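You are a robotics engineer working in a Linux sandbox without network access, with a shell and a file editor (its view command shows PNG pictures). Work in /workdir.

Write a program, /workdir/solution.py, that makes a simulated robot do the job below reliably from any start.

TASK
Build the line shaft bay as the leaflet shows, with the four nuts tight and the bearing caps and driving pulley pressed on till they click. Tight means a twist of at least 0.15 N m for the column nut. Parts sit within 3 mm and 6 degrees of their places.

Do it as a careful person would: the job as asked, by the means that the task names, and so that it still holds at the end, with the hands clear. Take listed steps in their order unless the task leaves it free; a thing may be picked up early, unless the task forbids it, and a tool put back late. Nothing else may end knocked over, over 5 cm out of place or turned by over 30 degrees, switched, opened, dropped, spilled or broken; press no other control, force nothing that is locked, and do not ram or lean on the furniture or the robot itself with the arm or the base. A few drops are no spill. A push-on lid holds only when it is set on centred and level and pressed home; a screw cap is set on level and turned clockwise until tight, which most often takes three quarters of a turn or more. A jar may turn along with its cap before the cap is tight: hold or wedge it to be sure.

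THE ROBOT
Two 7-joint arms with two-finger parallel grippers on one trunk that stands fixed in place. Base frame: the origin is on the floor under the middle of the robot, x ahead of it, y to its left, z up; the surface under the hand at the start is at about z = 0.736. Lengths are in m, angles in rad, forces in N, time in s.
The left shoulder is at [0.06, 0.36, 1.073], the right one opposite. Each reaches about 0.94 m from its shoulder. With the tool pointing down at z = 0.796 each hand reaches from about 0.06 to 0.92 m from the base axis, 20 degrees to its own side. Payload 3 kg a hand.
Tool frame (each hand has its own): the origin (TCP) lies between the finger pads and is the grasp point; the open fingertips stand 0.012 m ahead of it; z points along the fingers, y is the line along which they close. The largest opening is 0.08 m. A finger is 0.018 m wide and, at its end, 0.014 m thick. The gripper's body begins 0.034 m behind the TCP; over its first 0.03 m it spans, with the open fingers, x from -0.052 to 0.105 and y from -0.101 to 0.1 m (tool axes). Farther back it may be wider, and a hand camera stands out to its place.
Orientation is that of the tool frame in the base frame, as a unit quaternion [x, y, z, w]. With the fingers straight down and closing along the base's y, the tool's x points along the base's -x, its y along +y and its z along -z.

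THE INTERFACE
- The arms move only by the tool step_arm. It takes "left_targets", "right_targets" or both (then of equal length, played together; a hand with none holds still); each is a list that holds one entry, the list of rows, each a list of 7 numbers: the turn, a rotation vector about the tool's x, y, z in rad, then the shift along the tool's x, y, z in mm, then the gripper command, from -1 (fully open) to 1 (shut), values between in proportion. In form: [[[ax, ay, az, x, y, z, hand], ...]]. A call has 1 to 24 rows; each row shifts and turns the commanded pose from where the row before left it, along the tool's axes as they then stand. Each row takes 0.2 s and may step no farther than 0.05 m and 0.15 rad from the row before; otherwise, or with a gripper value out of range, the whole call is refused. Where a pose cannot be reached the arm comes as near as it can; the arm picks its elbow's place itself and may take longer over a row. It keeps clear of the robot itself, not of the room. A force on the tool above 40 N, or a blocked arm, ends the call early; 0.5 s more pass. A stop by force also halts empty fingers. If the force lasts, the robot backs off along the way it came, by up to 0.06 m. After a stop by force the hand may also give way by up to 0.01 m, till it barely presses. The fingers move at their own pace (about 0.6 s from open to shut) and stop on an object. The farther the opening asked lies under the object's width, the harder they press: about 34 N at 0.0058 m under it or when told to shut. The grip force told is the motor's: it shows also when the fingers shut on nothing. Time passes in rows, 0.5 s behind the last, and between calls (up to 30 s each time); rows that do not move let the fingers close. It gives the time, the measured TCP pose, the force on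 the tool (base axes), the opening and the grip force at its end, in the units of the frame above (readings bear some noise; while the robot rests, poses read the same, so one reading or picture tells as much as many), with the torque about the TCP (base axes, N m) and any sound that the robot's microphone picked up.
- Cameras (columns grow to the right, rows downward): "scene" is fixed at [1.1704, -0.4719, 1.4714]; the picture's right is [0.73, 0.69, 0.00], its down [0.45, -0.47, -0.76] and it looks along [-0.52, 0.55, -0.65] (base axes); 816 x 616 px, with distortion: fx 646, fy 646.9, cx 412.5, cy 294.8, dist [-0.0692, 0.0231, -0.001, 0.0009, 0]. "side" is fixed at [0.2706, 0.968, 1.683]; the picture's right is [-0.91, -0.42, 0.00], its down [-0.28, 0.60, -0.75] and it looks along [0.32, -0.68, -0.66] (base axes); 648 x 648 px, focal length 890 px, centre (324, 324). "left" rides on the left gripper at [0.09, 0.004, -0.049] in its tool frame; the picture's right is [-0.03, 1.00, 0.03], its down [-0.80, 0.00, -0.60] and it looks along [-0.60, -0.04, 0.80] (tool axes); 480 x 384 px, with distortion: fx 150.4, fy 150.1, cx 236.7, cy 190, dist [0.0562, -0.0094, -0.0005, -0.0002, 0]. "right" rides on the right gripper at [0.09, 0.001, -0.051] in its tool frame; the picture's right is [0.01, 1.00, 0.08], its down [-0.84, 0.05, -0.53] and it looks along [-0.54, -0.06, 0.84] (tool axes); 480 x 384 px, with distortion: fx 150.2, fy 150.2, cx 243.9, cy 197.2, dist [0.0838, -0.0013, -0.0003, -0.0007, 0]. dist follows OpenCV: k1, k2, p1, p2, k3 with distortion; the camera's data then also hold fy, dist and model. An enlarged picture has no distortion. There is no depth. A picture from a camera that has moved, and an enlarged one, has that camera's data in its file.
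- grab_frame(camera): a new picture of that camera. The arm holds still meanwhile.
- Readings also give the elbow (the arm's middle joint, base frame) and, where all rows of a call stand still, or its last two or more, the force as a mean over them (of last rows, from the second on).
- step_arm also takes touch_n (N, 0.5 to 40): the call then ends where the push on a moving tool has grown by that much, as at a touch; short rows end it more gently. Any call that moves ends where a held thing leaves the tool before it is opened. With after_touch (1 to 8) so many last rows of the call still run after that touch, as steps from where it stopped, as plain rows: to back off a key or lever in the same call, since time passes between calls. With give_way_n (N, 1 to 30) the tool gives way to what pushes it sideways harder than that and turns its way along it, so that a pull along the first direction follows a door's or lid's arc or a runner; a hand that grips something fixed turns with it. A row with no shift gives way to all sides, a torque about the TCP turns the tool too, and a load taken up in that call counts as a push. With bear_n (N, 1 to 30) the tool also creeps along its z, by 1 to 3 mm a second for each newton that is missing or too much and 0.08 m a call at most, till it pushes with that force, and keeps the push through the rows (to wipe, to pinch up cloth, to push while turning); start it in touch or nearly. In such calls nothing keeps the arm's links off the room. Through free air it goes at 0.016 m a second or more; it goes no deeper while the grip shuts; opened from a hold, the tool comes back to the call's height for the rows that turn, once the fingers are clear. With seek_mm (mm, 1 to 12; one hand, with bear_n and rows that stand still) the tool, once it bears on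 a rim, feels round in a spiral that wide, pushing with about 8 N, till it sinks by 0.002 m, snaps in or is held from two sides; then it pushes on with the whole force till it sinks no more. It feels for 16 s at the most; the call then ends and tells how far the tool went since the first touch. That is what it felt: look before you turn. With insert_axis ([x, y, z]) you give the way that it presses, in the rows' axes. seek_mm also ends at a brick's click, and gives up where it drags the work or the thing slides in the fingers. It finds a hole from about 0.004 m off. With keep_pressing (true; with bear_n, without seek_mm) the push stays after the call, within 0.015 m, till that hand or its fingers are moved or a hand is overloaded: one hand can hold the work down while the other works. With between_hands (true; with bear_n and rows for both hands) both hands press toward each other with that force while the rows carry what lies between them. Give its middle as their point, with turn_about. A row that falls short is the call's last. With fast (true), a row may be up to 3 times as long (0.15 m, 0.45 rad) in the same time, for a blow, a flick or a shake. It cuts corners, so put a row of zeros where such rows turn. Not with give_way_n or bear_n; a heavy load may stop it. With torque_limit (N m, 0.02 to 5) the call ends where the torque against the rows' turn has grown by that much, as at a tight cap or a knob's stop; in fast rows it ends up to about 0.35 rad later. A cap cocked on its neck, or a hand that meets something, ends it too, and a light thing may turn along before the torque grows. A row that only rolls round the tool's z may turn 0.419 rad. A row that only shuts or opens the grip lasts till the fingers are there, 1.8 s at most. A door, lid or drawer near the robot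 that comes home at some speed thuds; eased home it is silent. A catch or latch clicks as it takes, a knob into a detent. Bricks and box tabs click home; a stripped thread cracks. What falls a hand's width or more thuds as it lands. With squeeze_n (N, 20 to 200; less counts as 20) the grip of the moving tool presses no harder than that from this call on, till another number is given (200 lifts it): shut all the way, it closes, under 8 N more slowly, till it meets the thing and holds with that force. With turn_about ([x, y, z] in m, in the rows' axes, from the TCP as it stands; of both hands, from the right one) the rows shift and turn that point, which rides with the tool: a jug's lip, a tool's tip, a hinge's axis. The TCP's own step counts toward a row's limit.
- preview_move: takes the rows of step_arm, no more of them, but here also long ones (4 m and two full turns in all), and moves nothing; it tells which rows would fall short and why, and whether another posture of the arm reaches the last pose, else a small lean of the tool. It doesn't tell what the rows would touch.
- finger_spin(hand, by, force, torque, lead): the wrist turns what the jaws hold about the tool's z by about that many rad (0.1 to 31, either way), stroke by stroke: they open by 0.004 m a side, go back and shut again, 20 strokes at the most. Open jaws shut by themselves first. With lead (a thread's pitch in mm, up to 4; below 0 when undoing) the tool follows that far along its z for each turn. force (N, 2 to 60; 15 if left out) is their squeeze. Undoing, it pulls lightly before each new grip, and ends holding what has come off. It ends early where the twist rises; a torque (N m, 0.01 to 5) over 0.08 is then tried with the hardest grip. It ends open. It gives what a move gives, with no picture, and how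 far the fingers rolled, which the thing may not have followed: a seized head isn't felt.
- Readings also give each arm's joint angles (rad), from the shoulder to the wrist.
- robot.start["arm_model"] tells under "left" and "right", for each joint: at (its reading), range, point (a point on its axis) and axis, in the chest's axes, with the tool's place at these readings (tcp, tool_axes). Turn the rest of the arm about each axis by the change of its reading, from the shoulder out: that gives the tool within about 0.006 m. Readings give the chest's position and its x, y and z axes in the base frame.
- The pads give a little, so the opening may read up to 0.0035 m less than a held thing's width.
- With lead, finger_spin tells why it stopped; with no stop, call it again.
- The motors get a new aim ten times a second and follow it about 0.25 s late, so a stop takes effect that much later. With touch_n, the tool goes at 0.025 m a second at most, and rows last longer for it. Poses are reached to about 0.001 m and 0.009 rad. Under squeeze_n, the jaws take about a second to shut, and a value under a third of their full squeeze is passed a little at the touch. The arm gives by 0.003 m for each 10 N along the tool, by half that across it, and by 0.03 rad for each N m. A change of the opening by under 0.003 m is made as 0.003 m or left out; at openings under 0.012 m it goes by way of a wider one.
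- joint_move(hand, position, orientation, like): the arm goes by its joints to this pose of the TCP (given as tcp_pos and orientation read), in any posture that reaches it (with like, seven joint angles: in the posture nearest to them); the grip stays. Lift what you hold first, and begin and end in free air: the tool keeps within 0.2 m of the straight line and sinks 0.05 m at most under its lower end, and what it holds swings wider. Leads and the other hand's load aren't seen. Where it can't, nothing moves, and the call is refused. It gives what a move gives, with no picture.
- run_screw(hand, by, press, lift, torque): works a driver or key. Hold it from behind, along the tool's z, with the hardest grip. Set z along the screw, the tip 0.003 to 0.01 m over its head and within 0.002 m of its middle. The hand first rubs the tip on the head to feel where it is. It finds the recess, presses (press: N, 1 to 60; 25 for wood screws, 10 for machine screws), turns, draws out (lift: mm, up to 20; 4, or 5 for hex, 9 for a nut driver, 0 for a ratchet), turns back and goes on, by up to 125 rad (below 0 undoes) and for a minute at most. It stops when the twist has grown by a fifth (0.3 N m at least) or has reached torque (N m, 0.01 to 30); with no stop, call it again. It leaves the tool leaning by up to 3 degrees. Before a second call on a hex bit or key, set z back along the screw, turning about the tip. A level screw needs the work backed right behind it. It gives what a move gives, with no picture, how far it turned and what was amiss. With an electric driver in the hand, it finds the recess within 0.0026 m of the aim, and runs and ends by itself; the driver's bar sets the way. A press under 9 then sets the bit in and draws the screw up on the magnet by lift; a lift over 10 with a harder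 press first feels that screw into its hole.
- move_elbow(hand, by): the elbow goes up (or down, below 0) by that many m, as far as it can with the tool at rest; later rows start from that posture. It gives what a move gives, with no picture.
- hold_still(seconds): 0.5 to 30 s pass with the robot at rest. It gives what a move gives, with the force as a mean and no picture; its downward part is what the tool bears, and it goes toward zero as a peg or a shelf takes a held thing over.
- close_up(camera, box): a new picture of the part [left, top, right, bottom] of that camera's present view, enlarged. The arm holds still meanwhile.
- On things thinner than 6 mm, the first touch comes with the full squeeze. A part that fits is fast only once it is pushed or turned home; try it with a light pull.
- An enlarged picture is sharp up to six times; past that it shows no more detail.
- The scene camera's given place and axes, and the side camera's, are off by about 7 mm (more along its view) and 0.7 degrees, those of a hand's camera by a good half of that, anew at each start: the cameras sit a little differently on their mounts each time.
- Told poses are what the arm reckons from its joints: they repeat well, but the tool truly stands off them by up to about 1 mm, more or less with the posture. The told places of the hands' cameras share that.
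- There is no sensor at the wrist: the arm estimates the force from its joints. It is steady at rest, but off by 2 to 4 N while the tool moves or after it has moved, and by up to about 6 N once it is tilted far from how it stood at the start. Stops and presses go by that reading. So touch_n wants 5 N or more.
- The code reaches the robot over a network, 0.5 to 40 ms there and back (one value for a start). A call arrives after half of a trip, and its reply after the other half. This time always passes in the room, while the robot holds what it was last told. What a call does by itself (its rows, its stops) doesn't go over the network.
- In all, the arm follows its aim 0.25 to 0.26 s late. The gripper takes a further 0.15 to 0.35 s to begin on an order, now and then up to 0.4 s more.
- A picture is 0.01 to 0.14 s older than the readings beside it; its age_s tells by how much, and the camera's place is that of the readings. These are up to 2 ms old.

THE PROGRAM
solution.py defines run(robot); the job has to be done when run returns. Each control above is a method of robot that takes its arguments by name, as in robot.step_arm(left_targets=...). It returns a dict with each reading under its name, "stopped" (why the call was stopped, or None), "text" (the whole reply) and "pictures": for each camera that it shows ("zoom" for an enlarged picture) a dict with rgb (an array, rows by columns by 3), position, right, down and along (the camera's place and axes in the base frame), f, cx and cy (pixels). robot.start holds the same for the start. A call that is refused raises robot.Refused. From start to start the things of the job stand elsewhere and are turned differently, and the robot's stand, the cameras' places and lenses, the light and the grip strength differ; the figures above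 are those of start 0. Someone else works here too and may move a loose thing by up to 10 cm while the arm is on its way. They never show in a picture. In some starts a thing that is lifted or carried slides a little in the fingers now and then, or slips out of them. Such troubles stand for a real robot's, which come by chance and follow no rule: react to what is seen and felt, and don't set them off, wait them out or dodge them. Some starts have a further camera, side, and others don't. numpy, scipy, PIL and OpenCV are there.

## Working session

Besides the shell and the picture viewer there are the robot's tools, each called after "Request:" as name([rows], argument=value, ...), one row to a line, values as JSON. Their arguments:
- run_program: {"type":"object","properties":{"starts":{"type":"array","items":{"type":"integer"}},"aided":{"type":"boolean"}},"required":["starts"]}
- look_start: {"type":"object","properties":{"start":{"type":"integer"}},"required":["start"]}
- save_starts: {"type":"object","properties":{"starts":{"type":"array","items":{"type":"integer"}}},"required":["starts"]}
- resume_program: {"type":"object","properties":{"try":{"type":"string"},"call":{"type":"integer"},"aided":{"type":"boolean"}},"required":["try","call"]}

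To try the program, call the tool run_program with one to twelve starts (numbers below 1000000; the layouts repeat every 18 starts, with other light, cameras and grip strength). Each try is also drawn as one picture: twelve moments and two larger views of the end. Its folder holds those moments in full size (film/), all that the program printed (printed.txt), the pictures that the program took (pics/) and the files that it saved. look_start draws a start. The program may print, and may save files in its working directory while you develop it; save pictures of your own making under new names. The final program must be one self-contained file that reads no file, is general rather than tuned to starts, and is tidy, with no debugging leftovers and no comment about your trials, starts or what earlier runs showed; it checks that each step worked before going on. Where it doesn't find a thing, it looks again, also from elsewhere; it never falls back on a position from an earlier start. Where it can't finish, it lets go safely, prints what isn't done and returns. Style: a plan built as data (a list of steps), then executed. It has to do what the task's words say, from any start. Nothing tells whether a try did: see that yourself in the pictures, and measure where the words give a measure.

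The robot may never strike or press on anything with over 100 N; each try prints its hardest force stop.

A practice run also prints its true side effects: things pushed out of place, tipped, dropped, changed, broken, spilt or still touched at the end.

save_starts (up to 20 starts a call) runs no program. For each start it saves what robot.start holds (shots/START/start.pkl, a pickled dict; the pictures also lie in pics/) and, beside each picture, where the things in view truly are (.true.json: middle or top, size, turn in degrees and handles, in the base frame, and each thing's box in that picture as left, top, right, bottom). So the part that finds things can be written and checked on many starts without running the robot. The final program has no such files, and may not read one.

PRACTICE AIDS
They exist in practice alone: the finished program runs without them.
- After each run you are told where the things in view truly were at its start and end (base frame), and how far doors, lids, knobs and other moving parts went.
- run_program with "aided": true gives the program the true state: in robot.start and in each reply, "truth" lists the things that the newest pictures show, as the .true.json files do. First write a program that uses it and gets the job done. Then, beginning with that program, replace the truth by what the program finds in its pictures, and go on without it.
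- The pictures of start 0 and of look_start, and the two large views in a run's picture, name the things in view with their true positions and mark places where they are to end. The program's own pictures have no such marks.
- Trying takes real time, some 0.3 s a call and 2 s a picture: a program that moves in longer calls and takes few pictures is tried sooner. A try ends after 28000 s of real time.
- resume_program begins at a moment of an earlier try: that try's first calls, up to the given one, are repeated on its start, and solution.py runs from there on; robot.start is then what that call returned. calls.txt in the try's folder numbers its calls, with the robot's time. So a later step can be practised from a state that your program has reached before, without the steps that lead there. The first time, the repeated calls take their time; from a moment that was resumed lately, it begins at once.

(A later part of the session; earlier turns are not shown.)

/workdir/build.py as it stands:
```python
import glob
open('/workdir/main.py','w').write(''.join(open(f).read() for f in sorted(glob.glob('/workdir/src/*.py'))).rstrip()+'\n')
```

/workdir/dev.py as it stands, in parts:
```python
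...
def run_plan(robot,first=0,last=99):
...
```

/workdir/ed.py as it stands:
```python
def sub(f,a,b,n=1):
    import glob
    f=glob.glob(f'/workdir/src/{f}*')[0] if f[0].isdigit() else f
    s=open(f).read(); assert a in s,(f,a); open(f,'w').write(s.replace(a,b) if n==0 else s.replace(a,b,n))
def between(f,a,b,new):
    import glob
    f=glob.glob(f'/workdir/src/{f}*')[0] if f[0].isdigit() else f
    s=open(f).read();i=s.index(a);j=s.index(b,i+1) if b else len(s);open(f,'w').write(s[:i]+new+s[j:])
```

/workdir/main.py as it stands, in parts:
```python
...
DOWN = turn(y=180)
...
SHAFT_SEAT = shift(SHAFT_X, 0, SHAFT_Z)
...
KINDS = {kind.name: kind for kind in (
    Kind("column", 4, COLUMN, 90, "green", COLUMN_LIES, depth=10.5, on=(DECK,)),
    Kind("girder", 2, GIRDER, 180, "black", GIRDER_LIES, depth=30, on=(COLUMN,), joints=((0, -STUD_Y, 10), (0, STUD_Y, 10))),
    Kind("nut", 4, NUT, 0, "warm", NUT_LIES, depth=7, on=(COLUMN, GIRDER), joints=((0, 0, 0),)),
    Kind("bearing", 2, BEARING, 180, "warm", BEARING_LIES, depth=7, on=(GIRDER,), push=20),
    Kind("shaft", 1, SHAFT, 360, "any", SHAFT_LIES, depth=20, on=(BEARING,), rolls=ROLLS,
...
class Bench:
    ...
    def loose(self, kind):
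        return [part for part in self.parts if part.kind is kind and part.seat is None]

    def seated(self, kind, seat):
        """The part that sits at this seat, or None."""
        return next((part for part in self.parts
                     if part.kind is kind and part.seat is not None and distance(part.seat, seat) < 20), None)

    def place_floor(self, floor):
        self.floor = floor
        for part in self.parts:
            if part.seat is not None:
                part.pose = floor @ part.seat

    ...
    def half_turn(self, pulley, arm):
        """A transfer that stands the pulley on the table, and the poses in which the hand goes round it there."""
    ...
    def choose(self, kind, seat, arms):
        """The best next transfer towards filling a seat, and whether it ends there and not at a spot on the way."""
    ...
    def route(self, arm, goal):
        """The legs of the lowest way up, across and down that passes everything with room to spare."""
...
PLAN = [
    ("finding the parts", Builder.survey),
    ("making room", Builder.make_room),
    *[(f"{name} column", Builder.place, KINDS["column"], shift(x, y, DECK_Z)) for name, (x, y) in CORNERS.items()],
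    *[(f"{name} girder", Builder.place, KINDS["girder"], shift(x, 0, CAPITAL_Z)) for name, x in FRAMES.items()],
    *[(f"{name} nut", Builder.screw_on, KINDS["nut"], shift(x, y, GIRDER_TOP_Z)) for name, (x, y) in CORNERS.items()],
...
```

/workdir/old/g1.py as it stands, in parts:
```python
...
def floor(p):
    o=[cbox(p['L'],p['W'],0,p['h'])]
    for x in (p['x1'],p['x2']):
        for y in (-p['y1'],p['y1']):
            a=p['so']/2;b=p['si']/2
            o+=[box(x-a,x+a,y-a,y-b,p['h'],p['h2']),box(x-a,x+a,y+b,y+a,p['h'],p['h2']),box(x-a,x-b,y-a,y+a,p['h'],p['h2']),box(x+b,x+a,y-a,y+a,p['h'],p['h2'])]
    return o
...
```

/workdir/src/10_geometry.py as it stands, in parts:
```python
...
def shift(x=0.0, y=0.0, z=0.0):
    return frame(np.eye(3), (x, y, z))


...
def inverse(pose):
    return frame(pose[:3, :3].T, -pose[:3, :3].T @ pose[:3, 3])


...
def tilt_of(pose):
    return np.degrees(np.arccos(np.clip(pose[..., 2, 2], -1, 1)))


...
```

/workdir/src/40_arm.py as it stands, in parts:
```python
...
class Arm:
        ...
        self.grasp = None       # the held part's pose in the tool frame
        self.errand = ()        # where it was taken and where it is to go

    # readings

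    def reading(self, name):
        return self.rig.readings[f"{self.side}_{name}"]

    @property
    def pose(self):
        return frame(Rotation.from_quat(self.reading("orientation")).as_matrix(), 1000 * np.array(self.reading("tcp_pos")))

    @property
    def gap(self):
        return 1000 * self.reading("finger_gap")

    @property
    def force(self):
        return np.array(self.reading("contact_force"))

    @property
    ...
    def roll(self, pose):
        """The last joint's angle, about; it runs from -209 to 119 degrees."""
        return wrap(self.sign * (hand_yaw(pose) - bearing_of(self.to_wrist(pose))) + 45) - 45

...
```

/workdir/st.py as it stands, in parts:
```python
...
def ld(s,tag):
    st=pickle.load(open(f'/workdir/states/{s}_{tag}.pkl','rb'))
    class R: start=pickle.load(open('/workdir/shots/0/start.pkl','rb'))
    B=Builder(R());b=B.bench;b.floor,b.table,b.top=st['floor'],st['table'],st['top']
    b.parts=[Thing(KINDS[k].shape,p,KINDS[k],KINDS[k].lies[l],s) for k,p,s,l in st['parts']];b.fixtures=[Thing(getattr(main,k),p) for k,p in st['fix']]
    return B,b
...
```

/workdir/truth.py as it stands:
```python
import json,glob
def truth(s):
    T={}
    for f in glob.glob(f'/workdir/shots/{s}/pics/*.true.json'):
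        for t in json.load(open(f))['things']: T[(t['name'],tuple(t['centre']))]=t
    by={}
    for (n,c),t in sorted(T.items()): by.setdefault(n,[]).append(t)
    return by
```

```bash
cd /workdir && cat dev.py st.py lg.sh sol_dev.py t12.py; ls runs | tail -20; ls states | wc -l
```

```text
"""Development hooks: logging, overlay pictures, truth in place of the survey."""
import sys,os,pickle,time,inspect
sys.path.insert(0,'/workdir')
import main
from main import *
from truth import truth
np.set_printoptions(precision=2,suppress=True,linewidth=200)
LOG=open('log.txt','w');N=[0,0];T0=time.time()
def log(*a): print(*a,file=LOG,flush=True)
def start_no(): return int(os.getcwd().split('start')[-1].split('_')[0])
def p6(T): return np.r_[T[:3,3],Rotation.from_matrix(T[:3,:3]).as_rotvec(degrees=True)]
def who(n=2):
    out=[];f=sys._getframe(n)
    while f and len(out)<3:
        nm=f.f_code.co_name
        if nm[0]!='<' and nm not in('best_fit','fit','move','glide','settle','w','bear_down','close_in','attempt','execute','run_plan','run','_run_code','_run_module_code','run_path','main'): out.append(nm)
        f=f.f_back
    return '<'.join(out)
_call=Rig.call
def call(self,control,**kw):
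    r=_call(self,control,**kw);N[0]+=1
    sd=kw.get('hand') or kw.get('camera') or ('left' if 'left_targets' in kw else 'right' if 'right_targets' in kw else getattr(self,'last','right'))
    self.last=sd
    if control=='close_up':
        import json
        os.makedirs('raw',exist_ok=True);pc=r['pictures']['zoom'];cv2.imwrite(f'raw/{N[0]}.jpg',pc['rgb'][...,::-1],[1,96])
        json.dump({k:np.asarray(v).tolist() for k,v in pc.items() if k!='rgb'},open(f'raw/{N[0]}.json','w'))
    if control not in('close_up','grab_frame'):
        a=self.arms[sd=='right'];e=0
        ex={k:v for k,v in kw.items() if 'targets' not in k and k not in('seconds','insert_axis')}
        lines=[l for l in r['text'].splitlines() if not l.startswith(('left_','right_','t:','chest')) and 'joints allow' not in l]
        if 'left_targets' in kw and 'right_targets' in kw: lines.append(f"R p{self.arms[1].pose[:3,3].round(1)} F{self.arms[1].force.round(1)} g{self.arms[1].gap:.1f}")
        if who().startswith('go'): lines.insert(0,'J'+str(np.round(a.reading('joint angles'),1)))
        log(f"#{N[0]} t{r['t']:.0f} {control[:4]} {sd[0]} {who()} {ex or ''} p{a.pose[:3,3].round(1)} F{a.force.round(1)} M{a.twist:.2f} g{a.gap:.1f}/{a.reading('gripper_force'):.0f}", ' | '.join(lines)[:300])
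    return r
Rig.call=call
_adjust=main.adjust
def shape_name(sh): return next((k for k,v in vars(main).items() if v is sh),'PAD')
def adjust_(sights,spread,reaches):
    x,met,l=_adjust(sights,spread,reaches)
    if not DRAW[0] or (who().startswith('identify') and met<.45): return x,met,l
    N[1]+=1;os.makedirs('ov',exist_ok=True);ims=[]
    ims={}
    for s in sights:
        v=s.view;cam,pose=s.place(x)
        if id(v) not in ims: ims[id(v)]=(255*(np.clip(v.rgb,0,255)/255)**.8).astype(np.uint8)
        _,px,_,_=v.edges(s.shape,v.pose@inverse(cam)@pose,s.others,s.of_hand)
        for q in px.round().astype(int): ims[id(v)][q[1],q[0]]=(0,255,0) if s.shape is not COLUMN else (255,0,255)
    cv2.imwrite(f'ov/{N[1]:03d}.jpg',np.hstack(list(ims.values())[-4:])[...,::-1],[1,92])
    log(f"   fit{N[1]} @{N[0]} {who()} {shape_name(sights[-1].shape)} met {met:.2f} len {l:.0f} x {x}")
    return x,met,l
DRAW=[True]
main.adjust=adjust_
def save(B,tag):
    st=dict(n=N[0],floor=B.bench.floor,table=B.bench.table,top=B.bench.top,sounds=B.rig.sounds,
        parts=[(p.kind.name,p.pose,p.seat,p.kind.lies.index(p.lie)) for p in B.bench.parts],fix=[(shape_name(p.shape),p.pose) for p in B.bench.fixtures],
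        arms=[dict(camera_error=a.camera_error,white=a.white,opening=a.opening,width=a.width,grasp=a.grasp,mount=a.mount,lens=a.lens,posture=a.posture,shoulder=a.shoulder,held=B.bench.parts.index(a.held) if a.held else None) for a in B.arms])
    os.makedirs('/workdir/states',exist_ok=True)
    pickle.dump(st,open(f'/workdir/states/{start_no()}_{tag}.pkl','wb'));log('== saved',tag,'call',N[0],'real',round(time.time()-T0))
def restore(robot,tag):
    st=pickle.load(open(f'/workdir/states/{start_no()}_{tag}.pkl','rb'));N[0]=st['n']
    s0=pickle.load(open('/workdir/shots/0/start.pkl','rb'))
    class R:
        start={**s0,**robot.start,'pictures':s0['pictures']}
        def __getattr__(s,k): return getattr(robot,k)
    B=Builder(R());b=B.bench;b.floor,b.table,b.top,B.rig.sounds=st['floor'],st['table'],st['top'],st['sounds']
    b.parts=[Thing(KINDS[k].shape,p,KINDS[k],KINDS[k].lies[sum(l)],s) for k,p,s,*l in st['parts']];b.fixtures=[Thing(getattr(main,k),p) for k,p in st['fix']]
    for a,d in zip(B.arms,st['arms']):
        vars(a).update(d);a.held=None if d['held'] is None else b.parts[d['held']]
    return B
def run_plan(robot,first=0,last=99):
    import traceback
    B=restore(robot,str(first)) if first else Builder(robot)
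    def pr(*a): log('!!',*a);print(N[0],*a)
    main.print=pr
    try:
        for k,step in list(enumerate(PLAN))[first:last]:
            if k: save(B,str(k))
            log('=====',k,step[0])
            if execute(B,[step]): pr('FAILED',k);break
        attempt('clear',B.withdraw,B.let_go)
    except Exception: pr(traceback.format_exc())
    print('calls',N[0],'real',round(time.time()-T0));log('END')
    return B
def lie_no(p): return p.kind.lies.index(p.lie) if p.lie in p.kind.lies else -1
_identify=Surveyor.identify
def identify(self,arm,guesses):
    n=len(self.bench.parts);mets=[];bf=main.best_fit
    def w(*a,**k):
        r=bf(*a,**k);mets.append(r[1]);return r
    main.best_fit=w
    try: _identify(self,arm,guesses)
    finally: main.best_fit=bf
    log('   ID',guesses[0].middle[:2].round(),' '.join(f'{g.kind.name[:3]}{lie_no(g)}:{m:.2f}' for g,m in zip(guesses,mets)),'ADDED' if len(self.bench.parts)>n else '')
Surveyor.identify=identify
_take=Builder.take
def take(self,way,*a):
    p=way.part;f=lambda T:f'{T[:3,3].round()} yaw{hand_yaw(T):.0f} tilt{tilt_of(T@DOWN):.0f} roll{way.arm.roll(T):.0f} bend{way.arm.bends(T).round()} slack{way.arm.slack(T):.0f}'
    log('  TAKE',p.kind.name,lie_no(p),way.arm.side,f'w{way.grip.width} cost{way.cost:.0f}',f(way.start@way.grip.pose),'->',f(way.goal@way.grip.pose))
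    _take(self,way,*a)
Builder.take=take
def topple(B,p,rng,axes=np.eye(4),tip=68,holds=None):
    b=B.bench;K=p.kind;old=p.lie
    p.lie=fallen(K.shape,axes,tip,holds)
    spots=b.all_spots(p,p.lie.tipped);rng.shuffle(spots)
    w=next(w for i in range(0,len(spots),5) if (w:=b.transfer(p,p.pose,p.lie,spots[i:i+5],B.arms)))
    B.take(w);B.relay(w);return b.parts[-1]
import pickle,sys,time
import main
from main import *
np.set_printoptions(precision=1,suppress=True,linewidth=200)
def ld(s,tag):
    st=pickle.load(open(f'/workdir/states/{s}_{tag}.pkl','rb'))
    class R: start=pickle.load(open('/workdir/shots/0/start.pkl','rb'))
    B=Builder(R());b=B.bench;b.floor,b.table,b.top=st['floor'],st['table'],st['top']
    b.parts=[Thing(KINDS[k].shape,p,KINDS[k],KINDS[k].lies[l],s) for k,p,s,l in st['parts']];b.fixtures=[Thing(getattr(main,k),p) for k,p in st['fix']]
    return B,b
import json,re,glob
class FA: pass
def arms_of(s,tag=17):
    import os
    while not os.path.exists(f'/workdir/states/{s}_{tag}.pkl'): tag-=1
    out={}
    for k,d in zip('lr',pickle.load(open(f'/workdir/states/{s}_{tag}.pkl','rb'))['arms']):
        a=FA();vars(a).update(d);a.held=None;out[k]=a
    return out
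def pv(run,n,arm,gap=23):
    j=json.load(open(f'runs/{run}/raw/{n}.json'));j['rgb']=cv2.imread(f'runs/{run}/raw/{n}.jpg')[...,::-1]
    arm.pose=camera_pose(j)@inverse(arm.mount);arm.gap=gap
    return View(j,arm)
def draw(v,items=(),k=1):
    im=(255*(np.clip(v.rgb,0,255)/255)**.7).astype(np.uint8)
    if k!=1: im=cv2.resize(im,None,fx=k,fy=k,interpolation=cv2.INTER_CUBIC)
    for sh,p in items:
        for q in ((v.edges(sh,p)[1]+.5)*k-.5).round().astype(int): im[q[1],q[0]]=(0,255,0)
    return im
def sv(ims,cols,name='v/a.png'):
    ims=list(ims)+[np.zeros_like(ims[0])]*(-len(ims)%cols)
    cv2.imwrite(name,np.vstack([np.hstack(ims[i:i+cols]) for i in range(0,len(ims),cols)])[...,::-1])
#!/bin/bash
# lg.sh run from to : compact log between call numbers
awk -v a=$2 -v b=$3 '/^#/{n=substr($1,2)+0} n>=a && n<=b' runs/$1/log.txt | sed 's/<_run[a-z_<]*//; s/<run / /; s/  */ /g; s/<fetch<place//; s/\[ /[/g; s/ \]/]/g' | cut -c1-${4:-170}
import sys
sys.path.insert(0,'/workdir')
from dev import *
def run(robot): run_plan(robot)
import pickle,time,sys
from main import *
from truth import truth
np.set_printoptions(precision=0,suppress=True,linewidth=200)
class R: pass
PUL={0:(672,-166),1:(546,-286),2:(631,-82),3:(610,-415),4:(620,-230),5:(566,-295),6:(626,-243),7:(514,-418),8:(630,-110),9:(600,-300),10:(622,-402),11:(628,-335),12:(640,-140),13:(570,-341),14:(596,-321),15:(538,-358),16:(562,-336),17:(600,-374)}
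def mk(s):
    r=R();r.start=pickle.load(open(f'shots/{s}/start.pkl','rb'))
    B=Builder(r);b=B.bench
    T=truth(s);f=T['bay floor'][0];z=f['foot_top_z'][0]*1000
    F=level(f['centre'][0]*1000,f['centre'][1]*1000,z,f['yaw'])
    if F[0,1]<0: F=F@turn(z=180)
    b.floor,b.table=F,z
    for n,k in (('bay column','column'),('bay girder','girder'),('column nut','nut'),('shaft bearing','bearing'),('line shaft','shaft'),('bearing cap','cap')):
        for t in T[n]:
            K=KINDS[k];b.parts.append(Thing(K.shape,level(t['centre'][0]*1000,t['centre'][1]*1000,z+K.lies[0].pose[2,3],t['yaw']+90*(k=='shaft')),K,K.lies[0]))
    K=KINDS['pulley'];b.parts.append(Thing(K.shape,level(*PUL[s%18],z+30,-90),K,K.lies[0]));b.fixtures+=[Thing(p.lie.holder,p.pose) for p in b.parts if p.lie.holder]
    b.fixtures.append(Thing(LEAFLET,F@shift(-50,180,0)))
    b.top=covered([np.vstack([b.cloud(),apply(F,[(x,y,0) for x in(-600,600) for y in (-230,150)])])])
    return B
if __name__=='__main__':
  for s in map(int,sys.argv[1:]) if sys.argv[1:] else range(18):
    B=mk(s);b=B.bench;F=b.floor;t0=time.time();out=[]
    for w in iter(b.rescue,None): out.append(f"RESCUE {w.part.kind.name}{w.part.pose[:2,3]}->{w.goal[:2,3]}");w.part.pose=w.goal
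    for name,act,K,seat in PLAN[2:]:
        k=K.name
        if not b.loose(K): out.append(k[:3]+':absent');continue
        for _ in range(3):
            try: w,d=b.choose(K,shift(25*(k=='pulley'))@seat,b.arms[k=='pulley':])
            except Trouble: out.append(k[:3]+':NONE');p=b.loose(K)[0];p.seat=seat;p.pose=F@seat;break
            out.append(f"{k[:1] if d else '>'}:{w.arm.side[0]}{w.cost:.0f}"+('*' if w.grip.width==6 else ''))
            p=w.part;p.pose=w.goal
            if d: p.seat=inverse(F)@w.goal;break
        try:
            if k=='nut':
                a,st=b.stroke(p,shift(*p.pose[:3,3]),33);out.append(f"[{a.side[0]}{7.5*(len(st)-1):.0f}/{tilt_of(st[0]@DOWN):.0f}]")
            if k=='cap':
                top=shift(*apply(p.pose,(0,0,24)));a,q=b.best_pose([top @ hand_pose((0, 0, 0), yaw, lean) @ shift(z=-12) for yaw in AROUND for lean in (0, 10, 20)],0,b.arms,p);out.append(f"[{tilt_of(q@DOWN):.0f}]")
            if k=='pulley':
                p.pose=F@seat;out.append(f"slack{w.arm.slack(F@shift(-25)@p.seat@w.grip.pose):.0f}")
                for a,th,end in ((b.arms[0],b.seated(KINDS['shaft'],SHAFT_SEAT),SHAFT_SEAT@shift(-105)),(b.arms[1],p,seat@shift(11.5)@turn(z=180))):
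                    a,q=b.best_pose([F@ end @ turn(x=roll) @ hand_pose((0, 0, 0), 0, lean) @ shift(9, 0, -9) for roll in ROLLS for lean in ((0, 15, 30) if a.sign>0 else (20,30))],0,[a],th);out.append(f"[{tilt_of(q@DOWN):.0f},{a.slack(q):.0f}]")
        except Trouble as e: out.append('!!'+str(e))
    print(s,' '.join(out),round(time.time()-t0),flush=True)
022_start3
022_start5
023_start5
024_start5
025_start12
025_start3
026_start14
026_start5
027_start14
027_start5
028_start5
029_start15
030_start1
030_start15
030_start2
030_start4
030_start6
030_start7
030_start8
030_start9
221
```

```bash
cd /workdir && python3 - <<'E'
from ed import *
sub('50','''    def place_floor(self, floor):''','''    @property
    def shaft(self):
        return self.seated(KINDS["shaft"], SHAFT_SEAT)

    def place_floor(self, floor):''')
E
python3 build.py && cat > t19.py <<'E'
from st import *
for s in (15,1,4,6,7,8,9,5,14):
    B,b=ld(s,17)
    K=KINDS['pulley'];p=b.loose(K)[0];arm=b.arms[1];seat=PLAN[17][3]
    t0=time.time()
    w,d=b.choose(K,shift(25)@seat,[arm])
    P=shift(z=25)@w.start@w.grip.pose
    B.rig.readings['right_tcp_pos']=P[:3,3]/1000;B.rig.readings['right_orientation']=Rotation.from_matrix(P[:3,:3]).as_quat()
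    arm.held,arm.grasp=p,inverse(w.grip.pose)
    t1=time.time()
    legs=b.route(arm,shift(z=80)@w.goal@w.grip.pose)
    t2=time.time()
    arm.held=None;p.seat=shift(-25)@inverse(b.floor)@w.goal;p.pose=b.floor@p.seat
    try:
        way,poses=b.half_turn(p,arm);o=(way.goal[:3,3],[round(float(arm.roll(q))) for q in (poses[0],poses[-1])],round(way.cost),tilt_of(poses[-1]@DOWN))
    except Trouble as e: o=e
    print(s,d,round(w.cost),len(legs[1]),legs[0][0][:3,3],o,np.diff([t0,t1,t2,time.time()]))
E
python3 t19.py
```

```text
15 True 7 6 [ 526.9 -357.   985.7] (array([ 596. , -332. ,  769.1]), [3, -177], 6, np.float64(0.0)) [0.1 0.1 0.7]
1 True 10 8 [ 554.9 -296.7  980.2] (array([ 632. , -320. ,  763.6]), [4, -176], 6, np.float64(0.0)) [0.1 0.1 0.6]
4 True 13 7 [ 657.3 -240.   989.2] (array([ 624. , -180. ,  772.7]), [-12, -192], 12, np.float64(0.0)) [0.1 0.1 0.6]
6 True 8 6 [ 622.1 -252.2  987. ] (array([ 652. , -316. ,  770.4]), [4, -176], 7, np.float64(0.0)) [0.1 0.1 0.6]
7 True 7 5 [ 504.1 -416.2  977.1] (array([ 488. , -488. ,  760.5]), [-17, -197], 7, np.float64(0.0)) [0.1 0.1 0.6]
8 True 20 7 [ 689.  -195.9  984.6] (array([ 684. , -120. ,  768.3]), [-9, -189], 16, np.float64(0.0)) [0.1 0.1 0.6]
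9 True 9 7 [ 606.7 -284.   975.3] (array([ 624. , -396. ,  758.7]), [-4, -184], 8, np.float64(0.0)) [0.1 0.1 0.8]
5 True 9 7 [ 578.6 -321.3  991.8] (array([ 544. , -240. ,  775.2]), [-16, -196], 7, np.float64(0.0)) [0.1 0.1 0.7]Traceback (most recent call last):
  File "/workdir/t19.py", line 3, in <module>
    B,b=ld(s,17)
        ~~^^^^^^
  File "/workdir/st.py", line 9, in ld
    b.parts=[Thing(KINDS[k].shape,p,KINDS[k],KINDS[k].lies[l],s) for k,p,s,l in st['parts']];b.fixtures=[Thing(getattr(main,k),p) for k,p in st['fix']]
                                                                     ^^^^^^^
ValueError: not enough values to unpack (expected 4, got 3)
```

```bash
cd /workdir && cat > solution.py <<'E'
import sys
sys.path.insert(0,'/workdir')
from dev import *
def run(robot): run_plan(robot,17)
E
```

```text
(no output)
```

Request:
resume_program(try="030_start15", call=902)

```text
start 15: the program ran to its end; ended at 1441 s after 177 calls; force stops 1, the hardest at 40 N; side effects: none; picture: runs/031_start15/film.png
truly, at the start (base frame, m): bay floor middle [0.717, -0.124, 0.758], turned -109.0 degrees; bay column middle [0.812, 0.088, 0.81], turned -62.0 degrees; bay column middle [0.907, 0.127, 0.81], turned -136.0 degrees; bay column middle [0.819, -0.327, 0.81], turned -88.0 degrees; bay column middle [0.84, -0.404, 0.81], turned -113.0 degrees; bay girder middle [0.776, 0.18, 0.754], turned -82.0 degrees; shaft bearing middle [0.824, 0.008, 0.757], turned -109.0 degrees; bay girder middle [0.67, 0.295, 0.754], turned -145.0 degrees; shaft bearing middle [0.764, 0.058, 0.757], turned -81.0 degrees; line shaft middle [0.669, -0.456, 0.776], turned 151.0 degrees; column nut middle [0.557, -0.091, 0.751], turned -82.0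 degrees; column nut middle [0.686, 0.075, 0.751], turned -117.0 degrees; column nut middle [0.582, -0.057, 0.751], turned -73.0 degrees; column nut middle [0.612, -0.282, 0.751], turned -118.0 degrees; bearing cap middle [0.612, -0.001, 0.755], turned -103.0 degrees; bearing cap middle [0.637, 0.044, 0.755], turned -76.0 degrees
truly, at the end (base frame, m): bay floor middle [0.717, -0.124, 0.758], turned -109.0 degrees; bay column middle [0.793, -0.071, 0.83], turned -110.0 degrees; bay column middle [0.641, -0.178, 0.83], turned 160.0 degrees; bay column middle [0.745, -0.213, 0.83], turned 71.0 degrees; bay column middle [0.689, -0.036, 0.83], turned -20.0 degrees; bay girder middle [0.742, -0.054, 0.879], turned -108.0 degrees; shaft bearing middle [0.742, -0.054, 0.898], turned 71.0 degrees; bay girder middle [0.693, -0.196, 0.879], turned 72.0 degrees; shaft bearing middle [0.693, -0.196, 0.898], turned 71.0 degrees; line shaft middle [0.714, -0.137, 0.901], turned 161.0 degrees; column nut middle [0.641, -0.178, 0.892], turned -135.0 degrees; column nut middle [0.689, -0.036, 0.892], turned -141.0 degrees; column nut middle [0.793, -0.071, 0.892], turned -111.0 degrees; column nut middle [0.745, -0.213, 0.892], turned 175.0 degrees; bearing cap middle [0.693, -0.196, 0.918], turned -110.0 degrees; bearing cap middle [0.742, -0.054, 0.918], turned -109.0 degrees
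calls 1079 real 1314
```

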